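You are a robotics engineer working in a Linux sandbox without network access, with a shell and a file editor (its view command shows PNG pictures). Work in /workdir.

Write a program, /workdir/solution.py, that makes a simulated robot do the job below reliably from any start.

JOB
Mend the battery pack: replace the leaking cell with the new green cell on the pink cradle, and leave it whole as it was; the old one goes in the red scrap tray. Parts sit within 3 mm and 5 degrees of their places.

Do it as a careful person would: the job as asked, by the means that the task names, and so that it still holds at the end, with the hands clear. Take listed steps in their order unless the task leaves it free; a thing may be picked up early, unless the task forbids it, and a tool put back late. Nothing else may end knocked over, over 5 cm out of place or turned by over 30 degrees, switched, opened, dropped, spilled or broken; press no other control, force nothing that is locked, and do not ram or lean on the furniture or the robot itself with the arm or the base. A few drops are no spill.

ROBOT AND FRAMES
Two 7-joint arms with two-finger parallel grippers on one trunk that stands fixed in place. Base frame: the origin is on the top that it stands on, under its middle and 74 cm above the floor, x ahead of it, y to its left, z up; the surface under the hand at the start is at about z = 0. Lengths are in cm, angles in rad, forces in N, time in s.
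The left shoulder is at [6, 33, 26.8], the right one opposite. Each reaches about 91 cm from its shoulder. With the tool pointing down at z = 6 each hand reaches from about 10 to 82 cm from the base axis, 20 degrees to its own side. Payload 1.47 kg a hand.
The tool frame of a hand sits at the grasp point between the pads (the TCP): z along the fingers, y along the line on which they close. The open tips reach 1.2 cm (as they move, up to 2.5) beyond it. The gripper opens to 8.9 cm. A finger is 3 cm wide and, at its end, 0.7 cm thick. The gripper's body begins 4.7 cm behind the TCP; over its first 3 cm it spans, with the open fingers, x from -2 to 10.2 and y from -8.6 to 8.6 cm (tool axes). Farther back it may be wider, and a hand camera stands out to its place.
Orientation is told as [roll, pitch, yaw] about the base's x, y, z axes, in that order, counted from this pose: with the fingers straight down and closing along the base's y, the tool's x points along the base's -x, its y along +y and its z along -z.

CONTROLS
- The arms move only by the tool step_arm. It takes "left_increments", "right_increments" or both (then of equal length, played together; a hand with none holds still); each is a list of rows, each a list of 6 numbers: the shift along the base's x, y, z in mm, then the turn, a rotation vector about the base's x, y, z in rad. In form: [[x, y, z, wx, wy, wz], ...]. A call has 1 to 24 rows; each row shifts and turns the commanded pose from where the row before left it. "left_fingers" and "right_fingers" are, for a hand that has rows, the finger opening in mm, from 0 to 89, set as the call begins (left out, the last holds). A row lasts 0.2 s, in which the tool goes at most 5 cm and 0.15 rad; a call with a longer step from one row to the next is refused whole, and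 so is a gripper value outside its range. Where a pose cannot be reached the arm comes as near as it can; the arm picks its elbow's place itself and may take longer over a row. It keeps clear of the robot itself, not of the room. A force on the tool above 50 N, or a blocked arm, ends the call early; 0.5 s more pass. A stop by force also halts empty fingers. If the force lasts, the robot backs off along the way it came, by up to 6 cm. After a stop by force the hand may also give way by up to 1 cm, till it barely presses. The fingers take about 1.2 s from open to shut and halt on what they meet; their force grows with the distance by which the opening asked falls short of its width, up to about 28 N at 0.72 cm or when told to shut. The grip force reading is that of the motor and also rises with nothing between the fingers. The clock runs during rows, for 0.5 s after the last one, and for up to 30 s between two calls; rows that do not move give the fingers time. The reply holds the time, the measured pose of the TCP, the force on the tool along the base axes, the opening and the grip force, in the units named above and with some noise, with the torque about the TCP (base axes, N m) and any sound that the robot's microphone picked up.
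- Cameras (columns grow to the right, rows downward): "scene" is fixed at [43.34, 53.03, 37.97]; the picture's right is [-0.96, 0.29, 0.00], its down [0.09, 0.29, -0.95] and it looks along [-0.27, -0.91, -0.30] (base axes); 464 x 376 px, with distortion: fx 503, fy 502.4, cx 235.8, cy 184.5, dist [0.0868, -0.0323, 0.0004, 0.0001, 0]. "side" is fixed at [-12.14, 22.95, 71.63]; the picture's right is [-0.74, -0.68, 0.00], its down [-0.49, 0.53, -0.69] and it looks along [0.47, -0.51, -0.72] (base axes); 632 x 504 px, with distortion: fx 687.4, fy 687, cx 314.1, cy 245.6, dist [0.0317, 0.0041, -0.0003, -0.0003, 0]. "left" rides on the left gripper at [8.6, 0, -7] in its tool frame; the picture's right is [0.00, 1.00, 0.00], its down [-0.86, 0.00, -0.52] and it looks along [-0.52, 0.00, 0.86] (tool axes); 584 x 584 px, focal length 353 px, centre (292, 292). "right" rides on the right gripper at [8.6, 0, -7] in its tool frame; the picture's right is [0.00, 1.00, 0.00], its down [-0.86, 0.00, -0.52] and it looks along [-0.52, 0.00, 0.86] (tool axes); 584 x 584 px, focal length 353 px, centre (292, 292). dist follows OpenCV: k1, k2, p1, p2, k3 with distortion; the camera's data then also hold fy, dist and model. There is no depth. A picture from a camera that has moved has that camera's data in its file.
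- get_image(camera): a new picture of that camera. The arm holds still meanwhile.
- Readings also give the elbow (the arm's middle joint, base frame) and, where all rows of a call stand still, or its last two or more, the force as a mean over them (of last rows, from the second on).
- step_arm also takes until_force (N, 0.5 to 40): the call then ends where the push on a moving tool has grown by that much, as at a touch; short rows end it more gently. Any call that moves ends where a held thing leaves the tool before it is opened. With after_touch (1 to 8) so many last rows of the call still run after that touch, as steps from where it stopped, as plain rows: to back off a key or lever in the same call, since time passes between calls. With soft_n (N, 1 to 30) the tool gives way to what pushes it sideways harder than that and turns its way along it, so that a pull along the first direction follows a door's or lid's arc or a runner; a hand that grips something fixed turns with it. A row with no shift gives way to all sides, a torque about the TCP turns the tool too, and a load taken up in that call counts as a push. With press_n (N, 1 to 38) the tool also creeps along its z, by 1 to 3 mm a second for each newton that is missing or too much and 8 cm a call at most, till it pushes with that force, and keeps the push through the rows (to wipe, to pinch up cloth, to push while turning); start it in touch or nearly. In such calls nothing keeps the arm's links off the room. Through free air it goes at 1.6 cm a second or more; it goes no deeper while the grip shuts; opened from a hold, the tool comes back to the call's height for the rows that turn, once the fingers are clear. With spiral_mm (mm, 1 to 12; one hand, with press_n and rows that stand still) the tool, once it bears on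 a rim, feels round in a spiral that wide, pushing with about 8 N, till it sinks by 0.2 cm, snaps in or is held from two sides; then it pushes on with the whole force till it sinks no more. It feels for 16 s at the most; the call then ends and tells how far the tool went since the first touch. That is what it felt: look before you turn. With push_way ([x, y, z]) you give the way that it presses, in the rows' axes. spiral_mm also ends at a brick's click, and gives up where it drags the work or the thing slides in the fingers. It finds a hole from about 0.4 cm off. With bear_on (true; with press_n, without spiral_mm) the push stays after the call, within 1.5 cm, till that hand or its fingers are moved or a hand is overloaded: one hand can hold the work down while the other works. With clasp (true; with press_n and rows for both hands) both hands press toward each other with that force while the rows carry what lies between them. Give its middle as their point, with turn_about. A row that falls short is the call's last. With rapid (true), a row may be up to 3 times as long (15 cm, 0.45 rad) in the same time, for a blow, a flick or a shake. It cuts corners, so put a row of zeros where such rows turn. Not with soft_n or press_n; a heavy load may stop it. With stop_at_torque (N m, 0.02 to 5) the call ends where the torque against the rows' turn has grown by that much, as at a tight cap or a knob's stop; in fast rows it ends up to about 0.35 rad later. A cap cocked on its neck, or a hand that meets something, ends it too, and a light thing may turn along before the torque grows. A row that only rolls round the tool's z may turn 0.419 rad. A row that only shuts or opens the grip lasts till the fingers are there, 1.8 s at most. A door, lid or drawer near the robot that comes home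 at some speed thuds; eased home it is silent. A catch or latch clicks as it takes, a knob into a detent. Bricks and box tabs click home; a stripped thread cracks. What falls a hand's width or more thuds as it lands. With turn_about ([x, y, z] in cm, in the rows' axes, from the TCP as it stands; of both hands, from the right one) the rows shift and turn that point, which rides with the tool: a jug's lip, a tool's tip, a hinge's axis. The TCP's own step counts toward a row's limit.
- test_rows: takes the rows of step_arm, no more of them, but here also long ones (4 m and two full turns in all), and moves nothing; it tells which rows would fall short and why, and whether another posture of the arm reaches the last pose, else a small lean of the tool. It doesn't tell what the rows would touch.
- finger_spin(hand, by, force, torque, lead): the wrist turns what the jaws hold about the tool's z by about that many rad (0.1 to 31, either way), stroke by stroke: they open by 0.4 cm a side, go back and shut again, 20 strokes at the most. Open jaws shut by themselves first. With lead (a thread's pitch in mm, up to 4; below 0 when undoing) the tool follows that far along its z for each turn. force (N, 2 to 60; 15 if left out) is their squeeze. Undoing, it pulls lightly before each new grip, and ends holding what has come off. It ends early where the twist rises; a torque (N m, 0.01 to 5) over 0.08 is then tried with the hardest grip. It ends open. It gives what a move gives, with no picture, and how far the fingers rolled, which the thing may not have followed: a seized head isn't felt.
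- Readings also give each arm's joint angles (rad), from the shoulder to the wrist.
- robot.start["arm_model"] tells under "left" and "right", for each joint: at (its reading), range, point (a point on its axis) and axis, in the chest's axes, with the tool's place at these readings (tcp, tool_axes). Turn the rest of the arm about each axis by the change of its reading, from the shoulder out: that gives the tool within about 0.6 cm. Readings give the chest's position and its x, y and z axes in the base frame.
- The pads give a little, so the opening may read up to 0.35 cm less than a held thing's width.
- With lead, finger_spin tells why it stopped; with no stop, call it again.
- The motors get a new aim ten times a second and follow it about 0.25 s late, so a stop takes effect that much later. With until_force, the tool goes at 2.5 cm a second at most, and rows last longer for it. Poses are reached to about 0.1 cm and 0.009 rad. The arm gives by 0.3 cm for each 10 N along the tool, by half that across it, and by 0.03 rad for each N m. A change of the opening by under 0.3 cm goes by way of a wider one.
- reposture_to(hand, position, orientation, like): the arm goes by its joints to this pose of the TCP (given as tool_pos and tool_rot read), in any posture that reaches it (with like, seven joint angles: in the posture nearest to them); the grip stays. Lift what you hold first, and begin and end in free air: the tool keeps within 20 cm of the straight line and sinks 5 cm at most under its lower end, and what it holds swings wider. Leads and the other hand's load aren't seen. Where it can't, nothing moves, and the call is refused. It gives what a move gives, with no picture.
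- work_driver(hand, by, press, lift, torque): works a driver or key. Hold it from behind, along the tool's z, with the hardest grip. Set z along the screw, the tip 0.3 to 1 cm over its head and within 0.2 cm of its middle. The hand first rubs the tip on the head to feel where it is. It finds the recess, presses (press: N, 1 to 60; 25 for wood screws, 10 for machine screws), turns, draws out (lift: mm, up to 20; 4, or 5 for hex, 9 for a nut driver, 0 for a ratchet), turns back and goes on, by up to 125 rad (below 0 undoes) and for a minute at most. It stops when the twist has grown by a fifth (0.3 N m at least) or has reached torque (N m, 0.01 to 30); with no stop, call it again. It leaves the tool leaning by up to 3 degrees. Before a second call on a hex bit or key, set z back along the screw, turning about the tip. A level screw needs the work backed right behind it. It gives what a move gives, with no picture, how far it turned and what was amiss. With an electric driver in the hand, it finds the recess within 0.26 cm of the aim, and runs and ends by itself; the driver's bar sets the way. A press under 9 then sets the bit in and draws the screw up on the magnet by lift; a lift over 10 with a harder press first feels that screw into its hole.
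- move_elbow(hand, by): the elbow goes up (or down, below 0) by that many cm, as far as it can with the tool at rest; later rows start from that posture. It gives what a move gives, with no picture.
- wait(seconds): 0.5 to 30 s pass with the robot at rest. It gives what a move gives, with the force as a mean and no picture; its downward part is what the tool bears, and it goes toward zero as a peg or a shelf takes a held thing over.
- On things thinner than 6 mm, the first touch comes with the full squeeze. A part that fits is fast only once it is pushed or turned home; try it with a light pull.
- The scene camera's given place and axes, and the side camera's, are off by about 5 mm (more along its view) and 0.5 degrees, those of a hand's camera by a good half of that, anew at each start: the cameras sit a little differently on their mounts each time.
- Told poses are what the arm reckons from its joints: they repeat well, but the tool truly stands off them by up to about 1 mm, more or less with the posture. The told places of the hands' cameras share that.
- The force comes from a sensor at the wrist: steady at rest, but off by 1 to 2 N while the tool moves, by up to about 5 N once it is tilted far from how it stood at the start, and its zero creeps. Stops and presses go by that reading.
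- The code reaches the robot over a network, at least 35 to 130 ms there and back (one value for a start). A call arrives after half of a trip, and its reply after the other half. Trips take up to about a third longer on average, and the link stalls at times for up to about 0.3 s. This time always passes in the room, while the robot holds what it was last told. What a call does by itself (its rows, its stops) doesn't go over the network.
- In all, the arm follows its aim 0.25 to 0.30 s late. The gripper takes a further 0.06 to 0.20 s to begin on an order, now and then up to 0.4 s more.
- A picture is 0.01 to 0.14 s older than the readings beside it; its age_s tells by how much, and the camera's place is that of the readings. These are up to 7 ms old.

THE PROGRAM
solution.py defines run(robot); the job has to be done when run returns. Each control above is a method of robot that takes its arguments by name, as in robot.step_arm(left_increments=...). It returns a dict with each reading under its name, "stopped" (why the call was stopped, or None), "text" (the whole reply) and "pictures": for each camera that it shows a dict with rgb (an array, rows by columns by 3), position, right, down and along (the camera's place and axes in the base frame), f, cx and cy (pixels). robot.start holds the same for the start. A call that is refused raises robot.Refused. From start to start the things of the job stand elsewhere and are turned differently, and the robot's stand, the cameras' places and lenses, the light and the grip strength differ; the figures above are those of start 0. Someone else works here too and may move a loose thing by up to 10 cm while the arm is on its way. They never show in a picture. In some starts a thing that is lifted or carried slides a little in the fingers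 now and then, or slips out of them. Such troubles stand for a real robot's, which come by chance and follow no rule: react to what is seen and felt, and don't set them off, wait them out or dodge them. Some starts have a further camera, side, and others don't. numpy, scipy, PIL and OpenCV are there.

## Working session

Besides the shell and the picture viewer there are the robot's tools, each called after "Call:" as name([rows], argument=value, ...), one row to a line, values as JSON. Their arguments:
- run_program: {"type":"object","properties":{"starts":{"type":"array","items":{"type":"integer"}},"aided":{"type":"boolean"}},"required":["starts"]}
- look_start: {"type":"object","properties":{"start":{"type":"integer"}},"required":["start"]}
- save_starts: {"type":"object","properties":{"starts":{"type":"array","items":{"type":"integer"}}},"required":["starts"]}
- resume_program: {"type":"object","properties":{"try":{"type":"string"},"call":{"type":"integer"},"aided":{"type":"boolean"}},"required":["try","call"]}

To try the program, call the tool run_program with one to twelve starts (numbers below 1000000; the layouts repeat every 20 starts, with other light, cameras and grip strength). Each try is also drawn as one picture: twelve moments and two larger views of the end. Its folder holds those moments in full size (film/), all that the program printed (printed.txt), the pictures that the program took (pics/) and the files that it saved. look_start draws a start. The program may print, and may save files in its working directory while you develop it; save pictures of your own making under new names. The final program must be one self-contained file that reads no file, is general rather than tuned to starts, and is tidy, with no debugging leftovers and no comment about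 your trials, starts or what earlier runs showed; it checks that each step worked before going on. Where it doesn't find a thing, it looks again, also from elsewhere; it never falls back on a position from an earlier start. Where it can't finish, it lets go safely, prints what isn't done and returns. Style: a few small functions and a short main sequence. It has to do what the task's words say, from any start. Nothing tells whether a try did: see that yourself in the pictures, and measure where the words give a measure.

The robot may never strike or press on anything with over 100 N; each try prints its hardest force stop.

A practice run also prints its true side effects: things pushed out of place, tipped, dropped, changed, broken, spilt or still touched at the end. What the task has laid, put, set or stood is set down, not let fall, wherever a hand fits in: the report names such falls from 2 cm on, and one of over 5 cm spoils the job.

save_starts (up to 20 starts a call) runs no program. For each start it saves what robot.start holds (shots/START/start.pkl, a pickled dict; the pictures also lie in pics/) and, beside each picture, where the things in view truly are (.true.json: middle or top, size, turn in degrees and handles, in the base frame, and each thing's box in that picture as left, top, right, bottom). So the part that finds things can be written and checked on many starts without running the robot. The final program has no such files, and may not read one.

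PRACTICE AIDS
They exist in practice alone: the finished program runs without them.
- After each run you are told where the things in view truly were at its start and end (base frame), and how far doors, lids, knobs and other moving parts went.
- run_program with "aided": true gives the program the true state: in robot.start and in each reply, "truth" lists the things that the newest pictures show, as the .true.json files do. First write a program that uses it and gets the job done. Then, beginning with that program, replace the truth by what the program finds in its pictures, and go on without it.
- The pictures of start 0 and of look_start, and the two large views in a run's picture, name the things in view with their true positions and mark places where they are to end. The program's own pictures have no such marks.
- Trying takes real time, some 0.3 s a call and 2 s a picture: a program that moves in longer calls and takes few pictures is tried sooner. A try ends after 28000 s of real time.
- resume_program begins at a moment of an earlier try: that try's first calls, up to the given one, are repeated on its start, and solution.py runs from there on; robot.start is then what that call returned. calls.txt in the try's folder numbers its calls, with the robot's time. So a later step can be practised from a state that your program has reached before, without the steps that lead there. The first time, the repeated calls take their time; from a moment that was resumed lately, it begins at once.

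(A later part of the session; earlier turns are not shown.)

```bash
cd /workdir && cat core.py
```

```text
"""Mend the battery pack: open it, swap the leaking cell for the new one and build it up again.

The left hand does the work, guided by its camera; the right hand holds the shell down
while the lid is pulled off. Lengths are in cm, angles in rad, poses are 4 x 4 matrices.
"""
from contextlib import contextmanager, suppress
from dataclasses import dataclass

import cv2
import numpy as np
from scipy import ndimage
from scipy.optimize import least_squares
from scipy.spatial.transform import Rotation


class Trouble(Exception):
    """A step did not work out."""


# ------------------------------------------------------------------ geometry

def pose(x=0.0, y=0.0, z=0.0, roll=0.0, pitch=0.0, yaw=0.0):
    frame = np.eye(4)
    frame[:3, :3] = Rotation.from_euler("xyz", [roll, pitch, yaw]).as_matrix()
    frame[:3, 3] = x, y, z
    return frame


def numbers(frame):
    """The arguments of pose() for a frame, with the yaw inside the left wrist's range."""
    roll, pitch, yaw = Rotation.from_matrix(frame[:3, :3]).as_euler("xyz")
    return np.r_[frame[:3, 3], roll, pitch, (yaw + 1.2) % (2 * np.pi) - 1.2]


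def apply(frame, points):
    return np.asarray(points) @ frame[:3, :3].T + frame[:3, 3]


def relative(base, frame):
    return np.linalg.inv(base) @ frame


def apart(a, b):
    """Distance and angle between two poses."""
    gap = relative(a, b)
    return np.linalg.norm(gap[:3, 3]), Rotation.from_matrix(gap[:3, :3]).magnitude()


def near(a, b, distance, angle):
    return np.all(np.less(apart(a, b), (distance, angle)))


def at_height(frame, z):
    return pose(z=z - frame[2, 3]) @ frame


def path(stops, pace=3.5):
    """Poses, one row apart, along straight lines through the stops."""
    frames = [stops[0]]
    for a, b in zip(stops, stops[1:]):
        change = numbers(b) - numbers(a)
        count = int(max(np.linalg.norm(change[:3]) / pace, np.abs(change[3:]).sum() / 0.14)) + 1
        frames += [pose(*numbers(a) + change * (i + 1) / count) for i in range(count)]
    return frames


def rows_along(frames):
    return [np.r_[10 * (b - a)[:3, 3], Rotation.from_matrix(b[:3, :3] @ a[:3, :3].T).as_rotvec()].tolist()
            for a, b in zip(frames, frames[1:])]


def solid(corners):
    """A convex body, as the function that gives its silhouette from an eye."""
    corners = np.array(corners)
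    return lambda eye, project: corners[cv2.convexHull(np.float32(project(corners)), returnPoints=False).ravel()]


def box(length, width, foot, top, x=0.0):
    return solid([[x + i * length / 2, j * width / 2, z] for i in (-1, 1) for j in (-1, 1) for z in (foot, top)])


def upright(x, *rings):
    """An upright round body through rings of (radius, height)."""
    return solid([[x + r * np.cos(a), r * np.sin(a), z] for r, z in rings for a in np.arange(16) * np.pi / 8])


def sleeve(start, end, radius=0.9):
    """A cylinder's wall along x, as the function that gives its silhouette from an eye."""
    def silhouette(eye, project):
        spread = np.arccos(radius / max(np.hypot(eye[1], eye[2]), 1.1 * radius))
        angles = np.arctan2(eye[2], eye[1]) + np.linspace(-spread, spread, 11)
        return np.array([[x, radius * np.cos(a), radius * np.sin(a)]
                         for x, arc in ((start, angles), (end, angles[::-1])) for a in arc])
    return silhouette


# ------------------------------------------------------------------ the pack and its parts
# A part's x runs along the pack, away from the connector; the fingers close along its y.

@dataclass(eq=False)
class Thing:
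    name: str
    model: list              # (shape, colour cue) pairs
    length: float
    width: float
    top: float               # height of what is seen of it, over its origin
    grasp: float = 0.0       # height of the tool over its origin
    rest: float = 0.0        # height of its origin when it lies on the table
    sure: float = 0.7        # share of its outline that must be found
    reversible: bool = True  # looks the same after half a turn
    frame: np.ndarray = None


SHELL = [(box(21.4, 5.9, 0.2, 0.8), "dark"), (box(2.6, 2.9, 0.2, 1.8, -12.1), "dark"),
         (box(1.24, 2.24, 1.83, 1.83, -12.76), "warm")]
LID = [(box(13.0, 3.63, 2.5, 2.5), "white")]
BOARD = [(box(11.56, 2.18, 0, 0.17), "blue"), (box(3.2, 2.2, 0.6, 0.6), "white"),
         (box(1.1, 1.8, 0.16, 0.6, -5.03), "white")]
CLAMP = [(box(2.0, 5.1, 1.45, 1.45), "white"), (box(2.0, 5.1, 1.15, 1.45), "white"), (upright(0, (0.27, 1.45)), "dark")]
NEW_CELL = [(sleeve(-3.2, 2.35), "green"), (sleeve(2.45, 3.18), "red")]
OLD_CELL = [(sleeve(-3.2, 2.35), "warm"), (sleeve(2.45, 3.18), "red")]
TRAY = [(box(12.0, 9.0, 1.0, 2.2), "red")]

HALF_TURN = pose(yaw=np.pi)
LID_SEAT = pose(z=1.0)
BOARD_SEAT = pose(z=2.5)
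CLAMP_SEATS = [pose(x, z=1.05) for x in (-3.45, 3.45)]
CELL_SEATS = [pose(x, y, 1.2, yaw=yaw) for x in (-6.9, 0, 6.9) for y, yaw in ((1.7, np.pi), (-1.7, 0))]
CONNECTOR = pose(-12.8, z=1.8)

PACK_WEIGHT = 3.7

PROBES = [(0, 0), (0.1, 0), (-0.1, 0), (0, 0.1), (0, -0.1), (0.2, 0), (-0.2, 0)]
CARRY = 6.8  # tool height at which a held part clears everything on the table
LOOKOUTS = [pose(x, y, z, pitch=0.35, yaw=np.pi / 2)
            for x, y, z in ((25, -21, 29), (17, -14, 22), (31, -6, 24), (29, -32, 20))]

# The right arm waits with its shoulder turned back, out of the left arm's way, and its forearm off the wall.
PARK = pose(42, -25, 54, yaw=np.pi / 2)
SHOULDER_AHEAD = [-1.06, -0.24, 0.98, 1.21, 0.23, 2.06, 1.58]
SHOULDER_BACK = [2.08, 0.24, -2.17, 1.21, 0.23, 2.06, 1.58]
REACHING_DOWN = [2.25, 0.7, -2.1, 2.7, 0.55, 1.4, 1.22]

GRID = 0.2
TABLE = np.stack(np.meshgrid(np.arange(-6, 58, GRID), np.arange(-52, 16, GRID), 0, indexing="ij"), -1)[:, :, 0]
ROBOT_FEET = [(0, 0), (6, -33)]
LEFT_SHOULDER = (6, 33)

# ------------------------------------------------------------------ seeing

CUES = {
    "white": lambda r, g, b: np.minimum(np.minimum(r, g), b),
    "dark": lambda r, g, b: -1.5 * np.minimum((g + b) / 2, 0.7),
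    "green": lambda r, g, b: 2 * np.maximum(g - np.maximum(r, b), 0),
    "red": lambda r, g, b: 2 * np.maximum(r + b - 2 * np.maximum(g, b), 0),
    "blue": lambda r, g, b: 3 * np.maximum(b - g, 0),
    "warm": lambda r, g, b: 3 * np.maximum(np.minimum(r, g) - b, 0),
}
LYING = np.array([1, 1, 0, 0, 0, 0.3])  # how freely a fit may change each of the six numbers of a pose
HELD = np.array([1, 0, 0, 0, 0, 0])


class View:
    """A picture of the hand camera, with the place it was taken from."""

    def __init__(self, picture, tool, opening, mount, white):
        self.rgb = cv2.GaussianBlur((picture["rgb"] / white).astype(np.float32), (0, 0), 0.9)
        self.cues = {name: cue(*cv2.split(self.rgb)) for name, cue in CUES.items()}
        self.focal, self.centre = picture["f"], np.array([picture["cx"], picture["cy"]]) - 0.5
        self.tool, self.opening, self.mount = tool, opening, mount

    def project(self, points):
        local = apply(np.linalg.inv(self.tool @ self.mount), points)
        return local[..., :2] / np.maximum(local[..., 2:], 0.5) * self.focal + self.centre

    def eye(self, frame):
        return relative(frame, self.tool @ self.mount)[:3, 3]

    def sees(self, points):
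        """Which points lie in the picture and are not behind the gripper."""
        eye = self.eye(self.tool)
        rays = apply(np.linalg.inv(self.tool), points) - eye
        seen = (np.abs(self.project(points) - self.centre) < self.centre - 4).all(-1)
        for x in (-1.6, 0, 1.6):
            share = (x - eye[0]) / np.maximum(rays[..., 0], 1e-3)
            aside = np.abs(eye[1] + share * rays[..., 1]) - self.opening / 2
            height = eye[2] + share * rays[..., 2]
            finger = (aside > 0.05) & (height > -2.6) & (aside < 1.6 + 3 * np.maximum(height, 0))
            seen &= ~((share < 1) & (finger | (height > 4.2)))
        return seen

    def patch(self, image, frame, length, width):
        """The values of an image over a flat rectangle."""
        grid = np.stack(np.meshgrid(*(np.arange(-side / 2, side / 2, 0.1) for side in (length, width)), 0), -1)
        return sample(image, self.project(apply(frame, grid[:, :, 0])))


def sample(image, pixels):
    return cv2.remap(image, pixels.astype(np.float32), None, cv2.INTER_LINEAR, borderMode=cv2.BORDER_REPLICATE)


def outline(shape, eye, project, most=160):
    """Points spread along a shape's silhouette, and their outward normals in the picture."""
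    loop = shape(eye, project)
    pixels = project(loop)
    sides = np.roll(pixels, -1, 0) - pixels
    lengths = np.linalg.norm(sides, axis=1) + 1e-9
    ends = np.cumsum(lengths)
    count = int(np.clip(ends[-1] / 4, 8, most))
    along = (np.arange(count) + 0.5) * ends[-1] / count
    i = np.searchsorted(ends, along)
    share = ((ends[i] - along) / lengths[i])[:, None]
    outward = np.sign(cv2.contourArea(pixels.astype(np.float32), True)) * np.array([1, -1])
    return share * loop[i] + (1 - share) * np.roll(loop, -1, 0)[i], sides[i, ::-1] * outward / lengths[i, None]


def match_edges(view, model, frame, reach):
    """Rows of (outline point, its normal, the edge found along that normal, whether there is one)."""
    steps = np.arange(-reach - 1, reach + 1.1, 0.25)
    found = []
    for shape, cue in model:
        points, normals = outline(shape, view.eye(frame), lambda p: view.project(apply(frame, p)))
        pixels = view.project(apply(frame, points))
        profile = sample(view.cues[cue], pixels[:, None] + steps[:, None] * normals[:, None])
        fall = profile[:, :-8] - profile[:, 8:]
        peak = (fall >= np.roll(fall, 1, 1)) & (fall >= np.roll(fall, -1, 1))
        best = np.argmax(fall * peak / (1 + (steps[4:-4] / reach) ** 2), axis=1)
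        strong = fall[np.arange(len(best)), best] > 0.04
        edges = pixels + steps[4 + best, None] * normals
        found.append(np.c_[points, normals, edges, strong][view.sees(apply(frame, points))])
    return np.vstack(found)


def edge_errors(view, matches, frame):
    gaps = view.project(apply(frame, matches[:, :3])) - matches[:, 5:7]
    return (gaps * matches[:, 3:5]).sum(1) * matches[:, 7]


def fit(view, model, frame, freedom=LYING):
    """Move a model onto its edges in the picture; give the share of its outline found, and its pose."""
    for reach in (14, 8, 4, 3):
        matches = match_edges(view, model, frame, reach)
        if len(matches) < 20:
            return 0.0, frame
        shift = least_squares(lambda s: np.r_[edge_errors(view, matches, frame @ pose(*s * freedom)), s],
                              np.zeros(6), loss="cauchy", f_scale=reach / 4, max_nfev=8).x
        frame = frame @ pose(*shift * freedom)
    return np.mean((np.abs(edge_errors(view, matches, frame)) < 1.3) * matches[:, 7]), frame


def best_fit(view, model, guesses, freedom=LYING):
    return max((fit(view, model, guess, freedom) for guess in guesses), key=lambda result: result[0])


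def candidates(view, thing, z, allowed):
    """The likeliest poses at height z, from sliding the thing's outline over a top view of the table."""
    plane = TABLE + [0, 0, z + thing.top]
    pixels, seen, pad = view.project(plane), view.sees(plane), 80
    maps = {cue: np.pad(sample(view.cues[cue], pixels), pad, "edge") for _, cue in thing.model}
    yaws = np.arange(0, 2 * np.pi, np.pi / 30)
    scores = np.zeros((len(yaws), *seen.shape), np.float32)
    for score, yaw in zip(scores, yaws):
        for shape, cue in thing.model:
            def from_above(points):
                return apply(pose(yaw=yaw), points)[:, :2] / GRID + pad
            points, normals = outline(shape, (0, 0, 100), from_above, most=28)
            for point, normal in zip(from_above(points), normals):
                inner, outer = (maps[cue][i:i + seen.shape[0], j:j + seen.shape[1]]
                                for i, j in np.rint([point - 1.8 * normal, point + 1.8 * normal]).astype(int))
                score += np.clip(inner - outer, -0.1, 0.2)
    best, poses = scores.max(0) * seen * allowed, []
    for _ in range(4):
        i, j = np.unravel_index(best.argmax(), best.shape)
        poses.append(pose(*TABLE[i, j, :2], z, yaw=yaws[scores[:, i, j].argmax()]))
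        best[distance_from(TABLE[i, j]) < 1.5] = 0
    return poses


def distance_from(point):
    return np.linalg.norm(TABLE[..., :2] - np.asarray(point)[:2], axis=-1)


def footprint(thing, frame, margin=0.0, fingers=False):
    """The part of the table that a thing takes up, alone or with the fingers beside it."""
    offsets = np.abs(apply(np.linalg.inv(frame), TABLE)[..., :2]) - margin
    beside = (offsets < [1.8, thing.width / 2 + 1.2]).all(-1)
    return (offsets < [thing.length / 2, thing.width / 2]).all(-1) | beside & fingers


def overlaps(area, thing, lying, fingers):
    """Where on the table a thing, turned like this, would reach into an area."""
    kernel = footprint(thing, pose(*TABLE[70, 70]) @ lying, 0.4, fingers)[:141, :141]
    return cv2.filter2D(np.float32(area), -1, np.float32(kernel)) > 0.5


def map_table(view, pack):
    """Where the mat is bare, where the table is, and how high the leaflet and the robot stand over it."""
    colour = cv2.GaussianBlur(sample(view.rgb, view.project(TABLE)), (0, 0), 1)
    light = colour.mean(-1) + 1e-3
    r, g, b = cv2.split(colour / light[..., None])
    seen, ahead = view.sees(TABLE), TABLE[..., 0] - pack[0, 3]
    mat = seen & (g - r > 0.15) & (b - g > 0) & (b - g < 0.3) & (light > 0.25)
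    plain = seen & (np.ptp([r, g, b], axis=0) < 0.17) & (light > 0.4)
    patches, _ = ndimage.label(ndimage.binary_opening(plain & (ahead > 6), iterations=5))
    leaflet = (patches > 0) & (np.bincount(patches.ravel())[patches] * GRID ** 2 > 60)
    heights = 1.4 * GRID * np.cumsum(np.maximum.accumulate(leaflet), axis=0)
    for foot in ROBOT_FEET:
        heights[distance_from(foot) < 7.3] = 14
    return mat, plain & (ahead < 0) & (distance_from(pack[:, 3]) < 24), heights


# ------------------------------------------------------------------ moving

class Hand:
    def __init__(self, robot, side):
        self.robot, self.side, self.reply = robot, side, robot.start

    def read(self, name):
        return self.reply[f"{self.side}_{name}"]

    @property
    def frame(self):
        return pose(*self.read("tool_pos"), *self.read("tool_rot"))

    def step(self, rows, opening=None, **options):
        """Play rows; tell whether they all ran."""
        if opening is not None:
            options[f"{self.side}_fingers"] = float(np.clip(10 * opening, 0, 89))
        for i in range(0, len(rows), 24):
            self.reply = self.robot.step_arm(**{f"{self.side}_increments": rows[i:i + 24]}, **options)
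            if self.reply["stopped"]:
                return False
        return True

    def stay(self, rows=2, opening=None, **options):
        self.step([[0.0] * 6] * rows, opening, **options)

    def move(self, *stops, opening=None, pace=3.5):
        if self.step(rows_along(path([self.frame, *stops], pace)), opening):
< truncated lines 341-437 >
...new_cell, self.old_cell)
        return [other for other in things if other is not thing and other.frame is not None]

    def search(self, thing):
        """Look over the whole table for a thing, from one place after another."""
        allowed = np.ones(TABLE.shape[:2], bool)
        for other in self.others(thing):
            if other.model is thing.model or other is self.shell and thing is not self.lid:
                allowed &= ~footprint(other, other.frame, 0.5)
        for lookout in LOOKOUTS:
            view = self.look_from(lookout)
            share, frame = best_fit(view, thing.model, candidates(view, thing, thing.rest, allowed))
            if share > thing.sure - 0.05:
                if thing.reversible and thing.frame is not None and apart(frame, thing.frame)[1] > np.pi / 2:
                    frame = frame @ HALF_TURN
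                thing.frame = frame
                return view
        raise Trouble(f"the {thing.name} is nowhere to be seen")

    def measure(self, thing, view):
        """Correct a thing's pose from a picture; tell whether it is there."""
        share, frame = fit(view, thing.model, thing.frame)
        if share > thing.sure:
            thing.frame = frame
        return share > thing.sure

    def locate(self, thing, turned=False):
        """Bring the hand over a thing and measure its pose from there; search for it if it is gone."""
        for _ in range(4):
            expected = thing.frame
            over = pose(*expected[:2, 3], CARRY, yaw=numbers(expected)[5])
            if thing is self.shell:
                over = over @ pose(-4.8)
            ways = [over @ HALF_TURN, over] if turned else [over, over @ HALF_TURN]
            view = self.look_from(*ways, opening=thing.width + 1.4)
            if self.measure(thing, view):
                if near(thing.frame, expected, 0.5, 0.1):
                    return view
            elif self.held:
                break
            else:
                self.search(thing)
        raise Trouble(f"the {thing.name} is not where it was")

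    def calibrate(self):
        """Find the closed pack, and learn from its label how the camera sits and what white looks like."""
        view = self.search(self.lid)
        ends = [at_height(self.lid.frame, 0) @ turn for turn in (np.eye(4), HALF_TURN)]
        self.shell.frame = max(ends, key=lambda end: view.patch(view.cues["warm"], end @ CONNECTOR, 3, 3).mean())
        tint = np.percentile(view.patch(view.rgb, self.lid.frame @ pose(z=self.lid.top), 12, 3), 90, axis=(0, 1))
        self.white, view.rgb = self.white * tint, view.rgb / tint.astype(np.float32)
        self.heights = map_table(view, self.shell.frame)[2]
        views = [self.look_from(self.shell.frame @ pose(x, y, z, yaw=yaw)) for x, y, z, yaw in
                 ((-2.5, 0, 9, 0), (3, -3, 14, 0), (0, -3, 10, np.pi / 2), (2, 0, 8, np.pi))]
        guess, spread, state = self.shell.frame @ LID_SEAT, np.r_[[0.3] * 3, [0.006] * 3, 1, 1, 0.05], np.zeros(9)

        def lid_at(values):
            *mount, x, y, yaw = values * spread
            for each in views:
                each.mount = self.mount @ pose(*mount)
            return guess @ pose(x, y, yaw=yaw)

        def errors(values):
            lid = lid_at(values)
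            return np.concatenate([edge_errors(*pair, lid) for pair in zip(views, matches)] + [values])

        for reach in (30, 16, 8, 4, 3):
            matches = [match_edges(each, LID, lid_at(state), reach) for each in views]
            state = least_squares(errors, state, loss="soft_l1", f_scale=reach / 5).x
        if np.median(np.abs(errors(state))) > 0.8 or min(np.mean(each[:, 7]) for each in matches) < 0.7:
            raise Trouble("the pictures of the pack do not agree")
        self.lid.frame, self.mount = lid_at(state), views[0].mount
        self.shell.frame = at_height(self.lid.frame, 0)

    def survey(self):
        """Map where the table is bare and what stands high on it."""
        maps = [map_table(self.look_from(lookout), self.shell.frame) for lookout in LOOKOUTS[:3]]
        mat, table, self.heights = np.max(maps, axis=0)
        self.mat = mat > 0
        self.taken = ndimage.binary_opening(mat + table == 0, iterations=2) | (self.heights > 0) & ~self.mat

    def free_spot(self):
        """A bare place nearby to lay the held part aside, with room for the hand."""
        thing = self.held
        taken, kept = self.taken.copy(), np.zeros_like(self.taken)
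        for other in self.others(thing):
            taken |= footprint(other, other.frame, 0.3)
            kept |= footprint(other, other.frame, fingers=True)
        handy = (np.abs(distance_from(LEFT_SHOULDER) - 46) < 18) & (TABLE[..., 0] > 5)
        for foot in ROBOT_FEET:
            handy &= distance_from(foot) > 14
        unwanted = self.mat if thing is self.lid else ~self.mat * (2 if thing.model is CLAMP else 0)
        places = []
        for turn in (0, np.pi / 2, -np.pi / 2, np.pi):
            tool = pose(z=thing.rest + thing.grasp, yaw=numbers(self.shell.frame)[5] + turn)
            lying = tool @ pose(z=-thing.grasp, yaw=numbers(self.in_hand)[5])
            fits = handy & ~overlaps(taken, thing, lying, True) & ~overlaps(kept, thing, lying, False)
            fits &= self.clear(tool, thing.width + 1.4, TABLE)
            margin = np.minimum(GRID * ndimage.distance_transform_edt(fits), 1.5)
            cost = distance_from(self.hand.frame[:, 3]) - 3 * margin + 8 * unwanted + 2 * abs(turn) + 1e3 * ~fits
            places.append((cost.min(), pose(*TABLE.reshape(-1, 3)[cost.argmin()]) @ lying))
        cost, place = min(places, key=lambda each: each[0])
        if cost > 100:
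            raise Trouble(f"there is no room to lay the {thing.name} aside")
        return place

    def find_leak(self):
        """The seat of the one cell in the open pack that is brown instead of green."""
        for x in (-1, -4, 2):
            view = self.look_from(self.shell.frame @ pose(x, z=12))
            rust = [view.patch(view.cues["warm"] - view.cues["green"], self.shell.frame @ seat @ pose(z=0.8), 3, 0.6).mean()
                    for seat in CELL_SEATS]
            if max(rust) > 0:
                return CELL_SEATS[np.argmax(rust)]
        raise Trouble("no leaking cell is to be seen")

    # Handling

    def grip(self, thing, turned=False):
        self.locate(thing, turned)
        grasps = [thing.frame @ pose(z=thing.grasp, yaw=yaw) for yaw in (0, np.pi)]
        grasp = min(grasps, key=lambda frame: apart(frame, self.hand.frame)[1])
        self.hand.move(pose(z=2) @ grasp, opening=thing.width + 0.8)
        self.hand.lower(grasp[2, 3], force=4)
        if self.hand.frame[2, 3] < grasp[2, 3] + 0.3:
            self.hand.stay(opening=thing.width - 1.3)
            x, _, z, _, pitch, yaw = numbers(relative(self.hand.frame, thing.frame))
            self.held, self.in_hand = thing, pose(x, 0, z, 0, pitch, np.pi * round(yaw / np.pi))
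            if self.holding():
                self.in_hand = self.seen_in_hand()[1]
                return
            self.release()
        raise Trouble(f"the fingers did not close on the {thing.name}")

    def holding(self):
        gone = "left the tool" in (self.hand.reply["stopped"] or "")
        return self.held is not None and abs(self.hand.read("gripper_width") - self.held.width) < 0.25 and not gone

    def seen_in_hand(self):
        view = self.look()
        share, frame = fit(view, self.held.model, view.tool @ self.in_hand, HELD)
        return share, relative(view.tool, frame)

    def check_hold(self):
        share, in_hand = self.seen_in_hand()
        if not (self.holding() and share > 0.25 and near(in_hand, self.in_hand, 0.08, 1)):
            raise Trouble(f"the {self.held.name} has slid in the fingers")

    def tool_for(self, goal):
        return goal @ np.linalg.inv(self.in_hand)

    def touch_down(self, goal):
        """Lower the held part till it bears; give how far over its goal that is."""
        z = self.tool_for(goal)[2, 3]
        if not (self.hand.lower(z - 0.7) and self.holding()):
            raise Trouble(f"the {self.held.name} did not come to rest")
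        return self.hand.frame[2, 3] - z

    def insert(self, goal, depth):
        """Bring the held part over a seat this deep, and feel with light touches till it goes in."""
        self.travel(at_height(self.tool_for(goal), CARRY))
        if not self.hand.lower(self.tool_for(goal)[2, 3] + depth + 0.25):
            for x, y in PROBES:
                self.hand.settle(pose(z=depth + 0.25) @ self.tool_for(goal @ pose(x, y)))
                self.check_hold()
                if self.touch_down(goal) < 0.3:
                    return
        raise Trouble(f"the {self.held.name} does not go into its place")

    def lay_down(self):
        """Lay the held part on the table, at another place if something is in the way."""
        for _ in range(4):
            spot = self.free_spot()
            tool = at_height(self.tool_for(spot), CARRY)
            self.hand.rise()
            if self.route(tool, self.held.width):
                self.travel(tool)
                if self.touch_down(spot) < 0.75:
                    return self.release(spot)
            self.taken |= distance_from(spot[:, 3]) < 1
        raise Trouble(f"the {self.held.name} cannot be laid aside")

    def release(self, frame=None):
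        thing, self.held = self.held, None
        thing.frame = thing.frame if frame is None else frame
        self.hand.stay(opening=thing.width + 0.7)
        self.hand.rise()

    def free_hand(self):
        """After a failed step: lay down what is still held, or note where it fell, and lift the hand."""
        for _ in range(2):
            if self.holding():
                with suppress(Trouble):
                    self.lay_down()
        if self.holding():
            self.hand.lower(self.held.grasp - 0.5)
        if self.held:
            x, y, _, _, _, yaw = numbers(self.hand.frame @ self.in_hand)
            unmoved = np.hypot(*(self.held.frame[:2, 3] - (x, y))) < 0.7
            self.release(None if unmoved else pose(x, y, self.held.rest, yaw=yaw))
        self.hand.rise()


# ------------------------------------------------------------------ the steps of the job

@contextmanager
def shell_held_down(bench):
    """Press the right hand's shut fingers on the connector, leaning away from that arm's own foot."""
    helper, tip = bench.helper, (bench.shell.frame @ CONNECTOR)[:3, 3]
    lean = np.clip((34 - np.linalg.norm(tip[:2] - ROBOT_FEET[1])) / 32, 0, 0.7)
    contact = pose(*tip, roll=lean, yaw=numbers(bench.shell.frame)[5]) @ pose(z=2.5)
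    try:
        helper.reposture(pose(y=-1, z=8) @ contact, REACHING_DOWN)
        helper.move(pose(z=1.4) @ contact)
        if not helper.lower(contact[2, 3] - 0.4, force=4):
            raise Trouble("the connector is not under the right hand")
        helper.stay(5, press_n=15, bear_on=True, push_way=[0, 0, -1])
        yield
    finally:
        if helper.frame[2, 3] < CARRY:
            helper.move(pose(y=-0.3, z=1.5) @ helper.frame, pose(y=-2, z=8) @ helper.frame)
        helper.reposture(PARK, SHOULDER_BACK)


def open_pack(bench):
    hand, lid = bench.hand, bench.lid
    hand.rise()
    empty = hand.load()
    bench.grip(lid, turned=True)
    if lid.rest:
        bench.shell.frame = at_height(lid.frame, 0)
        try:
            with shell_held_down(bench):
                hand.step([[0, 0, 1.5, 0, 0, 0]] * 9)
            if hand.load() > empty + PACK_WEIGHT / 2:
                raise Trouble("the lid did not come off")
        except (Trouble, bench.robot.Refused):
            hand.lower(bench.tool_for(lid.frame)[2, 3])
            bench.release()
            raise
        lid.rest = 0.0
    bench.lay_down()
    bench.locate(bench.shell)


def lay_aside(bench, thing):
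    bench.grip(thing)
    bench.lay_down()


def scrap(bench):
    cell, tray = bench.old_cell, bench.tray
    bench.search(tray)
    bench.grip(cell, turned=apart(cell.frame, bench.shell.frame)[1] > np.pi / 2)
    bench.hand.rise()
    tools = [pose(yaw=np.pi / 2), pose(roll=0.25, yaw=np.pi), pose(roll=0.45, yaw=np.pi), pose(roll=-0.45)]
    goals = [pose(*tray.frame[:2, 3], 1.3, *numbers(tool @ bench.in_hand)[3:]) for tool in tools]
    for goal in goals:
        if bench.route(bench.tool_for(goal), cell.width):
            break
    if not bench.measure(tray, bench.look_from(pose(z=3) @ bench.tool_for(goal))):
        raise Trouble("the scrap tray is not where it was")
    if bench.touch_down(goal) > 0.8:
        raise Trouble("the leaking cell does not go into the tray")
    bench.release(pose(*goal[:3, 3], yaw=numbers(goal)[5]))


def install(bench, thing, seat, depth):
    bench.grip(thing, turned=seat[0, 0] < 0)
    bench.locate(bench.shell)
    bench.insert(bench.shell.frame @ seat, depth)
    bench.release(bench.shell.frame @ seat)
    view = bench.locate(bench.shell)
    if not (bench.measure(thing, view) and near(thing.frame, bench.shell.frame @ seat, 0.3, 0.08)):
        raise Trouble(f"the {thing.name} does not sit in its place")


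def close_pack(bench):
    hand, lid = bench.hand, bench.lid
    bench.locate(bench.shell)
    empty = hand.load()
    bench.grip(lid)
    goal = bench.shell.frame @ LID_SEAT @ pose(yaw=numbers(bench.in_hand)[5])
    bench.insert(goal, 0.85)
    hand.stay(8, press_n=20)
    hand.step([[0, 0, 1.5, 0, 0, 0]] * 6)
    fast = hand.load() > empty + PACK_WEIGHT / 2
    hand.lower(bench.tool_for(goal)[2, 3] - 0.3, force=PACK_WEIGHT + 1)
    bench.release(goal)
    if not fast:
        raise Trouble("the lid is not fast")


def attempt(bench, step, *arguments):
    for tries_left in range(3, -1, -1):
        try:
            return step(bench, *arguments)
        except (Trouble, bench.robot.Refused) as trouble:
            print(f"Setback: {trouble}")
            bench.free_hand()
            if not tries_left:
                raise


def run(robot):
    bench = Bench(robot)
    bench.hand.move(at_height(bench.hand.frame, 33), pose(32, -2, 33))
    bench.helper.move(pose(34, -29, 38), opening=0)
    for posture in (SHOULDER_AHEAD, SHOULDER_BACK):
        bench.helper.reposture(PARK, posture)
    attempt(bench, Bench.calibrate)
    attempt(bench, Bench.search, bench.new_cell)
    attempt(bench, Bench.survey)
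    attempt(bench, open_pack)
    leak = attempt(bench, Bench.find_leak)
    parts = [(bench.board, BOARD_SEAT, 0.6)]
    parts += [(clamp, seat, 2.05) for clamp, seat in zip(bench.clamps, CLAMP_SEATS) if apart(seat, leak)[0] < 5]
    for part, seat, _ in parts:
        part.frame = bench.shell.frame @ seat
        attempt(bench, lay_aside, part)
    bench.old_cell.frame = bench.shell.frame @ leak
    attempt(bench, scrap)
    for part, seat, depth in [(bench.new_cell, leak, 0.8)] + parts[::-1]:
        attempt(bench, install, part, seat, depth)
    attempt(bench, close_pack)
    bench.look_from(LOOKOUTS[0])
```

```bash
cd /workdir && cat dev/tail.py; cat lg.sh; ls runs | tail -20
```

```text
# ---- development harness (not part of the final program)
import sys, time, traceback, pickle
np.set_printoptions(precision=2, suppress=True, linewidth=220)
_log = open("log.txt", "w", buffering=1); _depth = [0]; _n = [0]; _truth = [None]; _calls = [0]; _t = [0]
def _p(*a): print(f"{_calls[0]:3d} {_t[0]:5.0f} " + " " * _depth[0] + " ".join(map(str, a)), file=_log)
def _s(v):
    if isinstance(v, np.ndarray) and v.shape == (4, 4): return "(%.2f %.2f %.2f|%.3f %.3f %.3f)" % tuple(numbers(v))
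    if isinstance(v, Thing): return v.name
    if isinstance(v, (Bench, View)): return ""
    if isinstance(v, Hand): return v.side
    if isinstance(v, (list, tuple)): return "[" + " ".join(map(_s, v)) + "]"
    if isinstance(v, float): return "%.2f" % v
    return getattr(v, "__name__", str(v))
def _wrap(f):
    def g(*a, **k):
        _p(f.__name__, *map(_s, a), *map(_s, k.values())); _depth[0] += 1
        try:
            r = f(*a, **k)
            if r is not None and _s(r): _p("->", _s(r), *(["ctl", (numbers(a[0].hand.frame) - numbers(a[0].tool_for(a[1])))[:2]] if f.__name__ == "touch_down" else []))
            if f.__name__ in ("lower", "settle"): _p("at", _s(a[0].frame), a[0].read("ft_force"))
            if f.__name__ in ("grip",): _p("in_hand", _s(a[0].in_hand), a[0].hand.read("gripper_width"))
            return r
        except Exception as e:
            if not hasattr(e, "_seen"): _p("!!", repr(e)); e._seen = 1
            raise
        finally: _depth[0] -= 1
    g.__name__ = f.__name__
    return g
for _k, _v in list(vars(Bench).items()):
    if callable(_v) and _k not in ("__init__", "clear", "route", "look", "look_from", "holding", "travel", "others", "tool_for", "seen_in_hand", "measure"): setattr(Bench, _k, _wrap(_v))
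for _k in ("load",): setattr(Hand, _k, _wrap(getattr(Hand, _k)))
attempt = _wrap(attempt)
_names = {id(SHELL): "shell", id(LID): "lid", id(BOARD): "board", id(CLAMP): "clamp", id(NEW_CELL): "green cell", id(OLD_CELL): "leaking", id(TRAY): "red scrap"}
_mid = {"shell": (-1.3, 0, 1.5), "lid": (0, 0, 1.25), "board": (0, 0, .3), "clamp": (0, 0, .7), "red scrap": (0, 0, 1.1)}
_quiet = [0]; _fits = []
def _fitwrap(f):
    def g(view, model, guess, *a):
        _quiet[0] += 1
        try: r = f(view, model, guess, *a)
        finally: _quiet[0] -= 1
        if not _quiet[0] and r[1] is not None:
            n = _names.get(id(model), "?"); c = apply(r[1], _mid.get(n, (0, 0, 0))); e = ""
            ts = [t for t in view.truth or [] if n in t["name"] and "centre" in t]
            if ts:
                t = min(ts, key=lambda t: np.linalg.norm(c - t["centre"])); e = f"err {c - t['centre']} yaw {t['yaw']} tilt {t['tilt']}"
            if a and a[0] is HELD: e += " dx %.2f" % relative(guess, r[1])[0, 3]
            _p("fit", f"v{view.n}", n, "%.2f" % r[0], _s(r[1]), e)
            _fits.append((view.n, n, r[0], r[1])); pickle.dump(_fits, open("fits.pkl", "wb"))
        return r
    return g
fit = _fitwrap(fit); best_fit = _fitwrap(best_fit)
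_init = View.__init__; _views = {}
def _vinit(self, picture, *a):
    _init(self, picture, *a); _n[0] += 1; self.n = _n[0]; self.truth = _truth[0]
    _views[self.n] = ({k: v for k, v in picture.items() if k != "rgb"}, a, self.truth); pickle.dump(_views, open("views.pkl", "wb"))
View.__init__ = _vinit
_bench = [None]; _was = [None]; _where = {}
_binit = Bench.__init__
def _b(self, *a): _binit(self, *a); _bench[0] = self
Bench.__init__ = _b
def _watch(r, name):
    b = _bench[0]
    if not b or not _truth[0] or "left_tool_pos" not in r: return
    tool = pose(*r["left_tool_pos"], *r["left_tool_rot"]); held = _names[id(b.held.model)] if b.held else "~"
    for t in _truth[0]:
        if "centre" not in t or any(k in t["name"] for k in ("clamp", "copier", "knurled")) or ("green" in t["name"] and t["centre"][2] > 1): continue
        c = np.array(t["centre"]); old = _where.get(t["name"])
        if old is None or np.linalg.norm(c - old) > .35:
            _where[t["name"]] = c
            if old is not None and held not in t["name"]: _p("@@ MOVED", t["name"], old, c, t["yaw"], t["tilt"])
    if not b.held: _was[0] = None; return
    ts = [t for t in _truth[0] if held in t["name"] and "centre" in t]
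    if not ts: return
    t = min(ts, key=lambda t: np.linalg.norm(apply(tool, (0, 0, -2.2)) - t["centre"]))
    now = np.r_[apply(np.linalg.inv(tool), t["centre"]), t["tilt"]]
    if _was[0] is None: _was[0] = now
    elif np.linalg.norm((now - _was[0])[:3]) > .25 or (abs(now - _was[0])[3] > 2.5 and abs(tool[2, 2]) > .999):
        _p("@@ SLID", t["name"], _was[0], now, "tool z %.1f" % tool[2, 3], r["left_gripper_width"]); _was[0] = now
class _Robot:
    def __init__(s, r): s.r = r; s.start = r.start; s.Refused = r.Refused
    def __getattr__(s, name):
        def call(**k):
            _calls[0] += 1
            r = getattr(s.r, name)(**k); _t[0] = r.get("t", _t[0])
            t = r.get("truth"); _truth[0] = t["things"] if isinstance(t, dict) else t
            for l in r["text"].split("\n"):
                if l and not l.startswith(("left_", "right_", "t:", "chest", "taken", "every row", "left joints", "right joints", "hardest", "stops so far")) and "as much as was asked" not in l: _p("##", name, l[:170])
            _watch(r, name)
            if name == "reposture_to": _p("joints", r[k["hand"] + "_joint angles"])
            return r
        return call
_run = run
def run(robot):
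    t0 = time.time()
    try: _run(_Robot(robot))
    except Exception: _p(traceback.format_exc()[-700:]); print("EXC", traceback.format_exc()[-100:])
    _p("real", time.time() - t0, "cpu", time.process_time())
#!/bin/bash
# lg.sh run from to : the log between two call numbers
awk -v a=$2 -v b=$3 '$1+0>=a && $1+0<=b' runs/$1/log.txt | grep -v -E "check_hold|settle" | tr -s ' ' | cut -c1-${4:-150}
007_start14
007_start17
007_start8
007_start9
008_start14
009_start0
010_start0
010_start11
010_start9
011_start1
011_start14
011_start2
011_start3
011_start4
011_start9
012_start4
013_start1
013_start14
013_start5
013_start9
```

```bash
cd /workdir && sed -n 336,440p core.py
```

```text
        self.step([[0.0] * 6] * rows, opening, **options)

    def move(self, *stops, opening=None, pace=3.5):
        if self.step(rows_along(path([self.frame, *stops], pace)), opening):
            if not near(self.frame, stops[-1], 0.3, 0.03):
                self.step(rows_along(path([self.frame, stops[-1]])))
            if near(self.frame, stops[-1], 0.7, 0.06):
                return
        raise Trouble(f"the {self.side} hand did not get where it should: {self.reply['stopped'] or 'out of reach'}")

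    def settle(self, target):
        for _ in range(4):
            gap = (target - self.frame)[:3, 3]
            if np.linalg.norm(gap * [1, 1, 0.3]) > 0.055:
                self.step([[*10 * gap, 0, 0, 0]])

    def lower(self, z, force=3.0):
        """Go gently down to a height; tell whether something was touched on the way."""
        return not self.step(rows_along(path([self.frame, at_height(self.frame, z)], 0.2)), until_force=force)

    def rise(self, z=CARRY):
        if self.frame[2, 3] < z - 0.2:
            self.move(at_height(self.frame, z), pace=1.0)

    def load(self):
        """The weight that the hand bears, but for the sensor's zero."""
        self.reply = self.robot.wait(seconds=0.6)
        return -self.read("ft_force")[2]

    def reposture(self, target, like):
        place = numbers(target).tolist()
        self.reply = self.robot.reposture_to(hand=self.side, position=place[:3], orientation=place[3:], like=like)
        if self.reply["stopped"]:
            raise Trouble(f"the {self.side} arm is blocked")

    def reaches(self, stops):
        frames = path([self.frame, *stops], 1.2)
        rows = rows_along(frames[:-1:len(frames) // 24 + 1] + frames[-1:])
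        return "fall short" not in self.robot.test_rows(**{f"{self.side}_increments": rows})["text"]


class Bench:
    """The two hands, and what is known of the things before them."""

    def __init__(self, robot):
        self.robot, self.hand, self.helper = robot, Hand(robot, "left"), Hand(robot, "right")
        camera = np.column_stack([robot.start["pictures"]["left"][key] for key in ("right", "down", "along", "position")])
        self.mount = relative(self.hand.frame, np.vstack([camera, [0, 0, 0, 1]]))
        self.white = np.full(3, 180.0)
        self.heights, self.mat, self.taken = np.zeros(TABLE.shape[:2]), None, None
        self.held = self.in_hand = None
        self.shell = Thing("shell", SHELL, 21.6, 5.9, top=1.0, sure=0.45, reversible=False)
        self.tray = Thing("scrap tray", TRAY, 12.0, 9.0, top=2.0, sure=0.55)
        self.lid = Thing("lid", LID, 21.6, 5.9, top=2.5, grasp=2.6, rest=LID_SEAT[2, 3])
        self.board = Thing("guard board", BOARD, 11.6, 2.2, top=0.3, grasp=2.58, reversible=False)
        self.clamps = [Thing("cell clamp", CLAMP, 2.0, 5.1, top=1.4, grasp=2.85) for _ in CLAMP_SEATS]
        self.new_cell, self.old_cell = (
            Thing(name, model, 6.5, 1.8, top=0.0, grasp=2.25, rest=0.9, reversible=False)
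            for name, model in (("new cell", NEW_CELL), ("leaking cell", OLD_CELL)))

    # Getting about

    def clear(self, frame, opening, shifts=np.zeros(3)):
        """Whether the gripper and its camera, at this pose, stay off the leaflet and the robot's feet."""
        side = max(opening / 2 + 4.2, 5.2)
        points = apply(frame, [(-10.5, -2, 5), (-10.5, 2, 5), (0, -side, 4), (0, side, 4), (5, 0, 8)])
        cells = np.moveaxis((points + shifts[..., None, :] - TABLE[0, 0]) / GRID, -1, 0)[:2]
        return (points[:, 2] > ndimage.map_coordinates(self.heights, cells, order=0, mode="nearest") + 1).all(-1)

    def route(self, target, opening):
        """Stops that lead to a pose, turning where there is room; None if there is no such way."""
        here = self.hand.frame
        spots = [here, target] + ([] if self.shell.frame is None else [at_height(self.shell.frame, CARRY)])
        ways = [[pose(*spot[:3, 3], *numbers(frame)[3:]) for frame in (here, target)] + [target] for spot in spots]
        for stops in [[target]] + ways:
            if all(self.clear(frame, opening) for frame in path([here, *stops])[2:]) and self.hand.reaches(stops):
                return stops
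        return None

    def travel(self, *targets, opening=8.9):
        """Go over everything on the table to the first of these poses that can be reached."""
        self.hand.rise()
        for target in targets:
            stops = self.route(target, self.held.width if self.held else opening)
            if stops:
                return self.hand.move(*stops, opening=None if self.held else opening)
        raise Trouble("there is no clear way for the hand")

    # Looking

    def look(self):
        picture = self.robot.get_image(camera="left")["pictures"]["left"]
        return View(picture, self.hand.frame, self.hand.read("gripper_width"), self.mount, self.white)

    def look_from(self, *targets, opening=8.9):
        self.travel(*targets, opening=opening)
        self.hand.stay(1)
        return self.look()

    def others(self, thing):
        things = (self.shell, self.tray, self.lid, self.board, *self.clamps, self.new_cell, self.old_cell)
        return [other for other in things if other is not thing and other.frame is not None]

    def search(self, thing):
        """Look over the whole table for a thing, from one place after another."""
```

```bash
cd /workdir && for s in 5 9; do grep -n "close_pack" runs/013_start$s/log.txt | head -2; n=$(grep "close_pack" runs/013_start$s/log.txt | head -1 | awk '{print $1}'); ./lg.sh 013_start$s $n $((n+60)) | head -50; done
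```

```text
154:241   286 attempt  close_pack
224:    attempt(bench, close_pack)
241 286 fit v43 shell 0.63 (28.20 -10.96 0.00|0.000 0.000 1.572) err [-0.1 0.04 -0. ] yaw -90.0 tilt 0
241 286 fit v43 board 0.96 (28.22 -11.00 2.50|0.000 0.000 1.569) err [-0.08 0. -0. ] yaw -90.0 tilt 0
241 286 attempt close_pack
241 286 locate shell
245 288 fit v44 shell 0.64 (28.21 -10.97 0.00|0.000 0.000 1.572) err [-0.09 0.03 -0. ] yaw -90.0 tilt 0
245 288 load left
246 289 -> 0.10
246 289 grip lid
246 289 locate lid False
250 295 fit v45 lid 1.00 (19.32 -18.52 0.00|0.000 0.000 4.711) err [-0.08 -0.02 -0.05] yaw 90.0 tilt 0
254 301 fit v46 lid 1.00 (19.35 -18.52 0.00|0.007 -0.000 4.713) err [-0.06 -0.02 -0.05] yaw 90.0 tilt 0 dx 0.00
254 301 in_hand (-0.01 0.00 -2.62|-0.000 -0.004 0.000) 5.87
254 301 insert (28.21 -10.97 1.00|0.000 0.000 1.572) 0.85
260 312 fit v47 lid 1.00 (28.19 -10.93 2.10|-0.003 -0.004 1.579) err [-0.02 0.07 -0.05] yaw -89.0 tilt 1 dx 0.00
260 312 touch_down (28.21 -10.97 1.00|0.000 0.000 1.572)
261 314 -> 0.11 ctl [ 0. -0.03]
262 317 ## step_arm heard: snap
263 319 load left
264 320 -> -0.20
265 321 release (28.21 -10.97 1.00|0.000 0.000 1.572)
267 324 free_hand 
267 324 locate shell
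271 326 fit v48 shell 0.37 (27.81 -11.01 0.00|0.000 0.000 1.605) err [-0.45 -0.01 -0. ] yaw -90.0 tilt 0
271 326 search shell
275 329 fit v49 shell 0.52 (28.33 -11.08 0.00|0.000 0.000 1.571) err [ 0.03 -0.08 -0. ] yaw -90.0 tilt 0
279 333 fit v50 shell 0.36 (28.69 -11.02 0.00|0.000 0.000 1.536) err [ 0.34 -0.01 -0. ] yaw -90.0 tilt 0
279 333 search shell
283 336 fit v51 shell 0.57 (28.32 -11.09 0.00|0.000 0.000 1.570) err [ 0.02 -0.09 0. ] yaw -90.0 tilt 0
287 340 fit v52 shell 0.39 (28.68 -11.03 0.00|0.000 0.000 1.537) err [ 0.34 -0.03 -0. ] yaw -90.0 tilt 0
287 340 search shell
291 343 fit v53 shell 0.44 (28.49 -11.11 0.00|0.000 0.000 1.553) err [ 0.16 -0.11 -0. ] yaw -90.0 tilt 0
295 346 fit v54 shell 0.37 (28.69 -11.04 0.00|0.000 0.000 1.535) err [ 0.35 -0.04 -0. ] yaw -90.0 tilt 0
295 346 search shell
299 350 fit v55 shell 0.53 (28.28 -11.06 0.00|0.000 0.000 1.572) err [-0.02 -0.06 -0. ] yaw -90.0 tilt 0
299 350 !! Trouble('the shell is not where it was')
299 350 free_hand 
299 350 locate shell
189:285   342 attempt  close_pack
259:    attempt(bench, close_pack)
285 342 fit v51 shell 0.62 (18.26 -15.91 0.00|0.000 0.000 1.576) err [-0.03 -0.01 -0. ] yaw -90.0 tilt 0
285 342 fit v51 board 0.89 (18.25 -15.93 2.50|0.000 0.000 1.576) err [-0.05 0.07 -0. ] yaw -90.0 tilt 0
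285 342 attempt close_pack
285 342 locate shell
289 344 fit v52 shell 0.60 (18.28 -15.87 0.00|0.000 0.000 1.575) err [-0.01 0.03 -0. ] yaw -90.0 tilt 0
289 344 load left
290 346 -> -0.50
290 346 grip lid
290 346 locate lid False
294 352 fit v53 lid 1.00 (26.68 -19.10 0.00|0.000 0.000 4.711) err [-0.02 -0. -0.05] yaw 90.0 tilt 0
298 358 fit v54 lid 1.00 (26.63 -19.15 -0.00|0.004 -0.000 4.718) err [ 0.03 -0.05 -0.05] yaw 90.0 tilt 0 dx 0.05
298 358 in_hand (0.03 -0.00 -2.60|-0.000 -0.006 0.000) 5.91
298 358 insert (18.28 -15.87 1.00|0.000 0.000 1.575) 0.85
306 370 fit v55 lid 1.00 (18.25 -15.83 2.18|0.002 -0.002 1.574) err [0.06 0.06 0.03] yaw -90.0 tilt 0 dx 0.00
306 370 touch_down (18.28 -15.87 1.00|0.000 0.000 1.575)
307 373 -> 0.06 ctl [-0.02 -0. ]
308 375 ## step_arm heard: snap
309 377 load left
310 378 -> -1.40
311 379 release (18.28 -15.87 1.00|0.000 0.000 1.575)
313 382 free_hand 
313 382 locate shell
317 384 fit v56 shell 0.40 (17.90 -15.92 0.00|0.000 0.000 1.607) err [-0.36 -0.02 -0. ] yaw -90.0 tilt 0
317 384 search shell
321 387 fit v57 shell 0.49 (18.25 -16.00 0.00|0.000 0.000 1.576) err [-0.04 -0.1 -0. ] yaw -90.0 tilt 0
325 391 fit v58 shell 0.40 (17.91 -15.92 0.00|0.000 0.000 1.603) err [-0.35 -0.02 -0. ] yaw -90.0 tilt 0
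325 391 search shell
329 394 fit v59 shell 0.53 (18.22 -15.99 0.00|0.000 0.000 1.577) err [-0.07 -0.09 0. ] yaw -90.0 tilt 0
333 398 fit v60 shell 0.40 (17.89 -15.93 0.00|0.000 0.000 1.605) err [-0.36 -0.03 0. ] yaw -90.0 tilt 0
333 398 search shell
337 401 fit v61 shell 0.53 (18.22 -15.93 0.00|0.000 0.000 1.574) err [-0.07 -0.03 0. ] yaw -90.0 tilt 0
341 405 fit v62 shell 0.40 (17.91 -15.93 0.00|0.000 0.000 1.605) err [-0.34 -0.03 -0. ] yaw -90.0 tilt 0
341 405 search shell
345 408 fit v63 shell 0.54 (18.23 -15.93 0.00|0.000 0.000 1.577) err [-0.06 -0.03 -0. ] yaw -90.0 tilt 0
345 408 !! Trouble('the shell is not where it was')
345 408 free_hand 
345 408 locate shell
```

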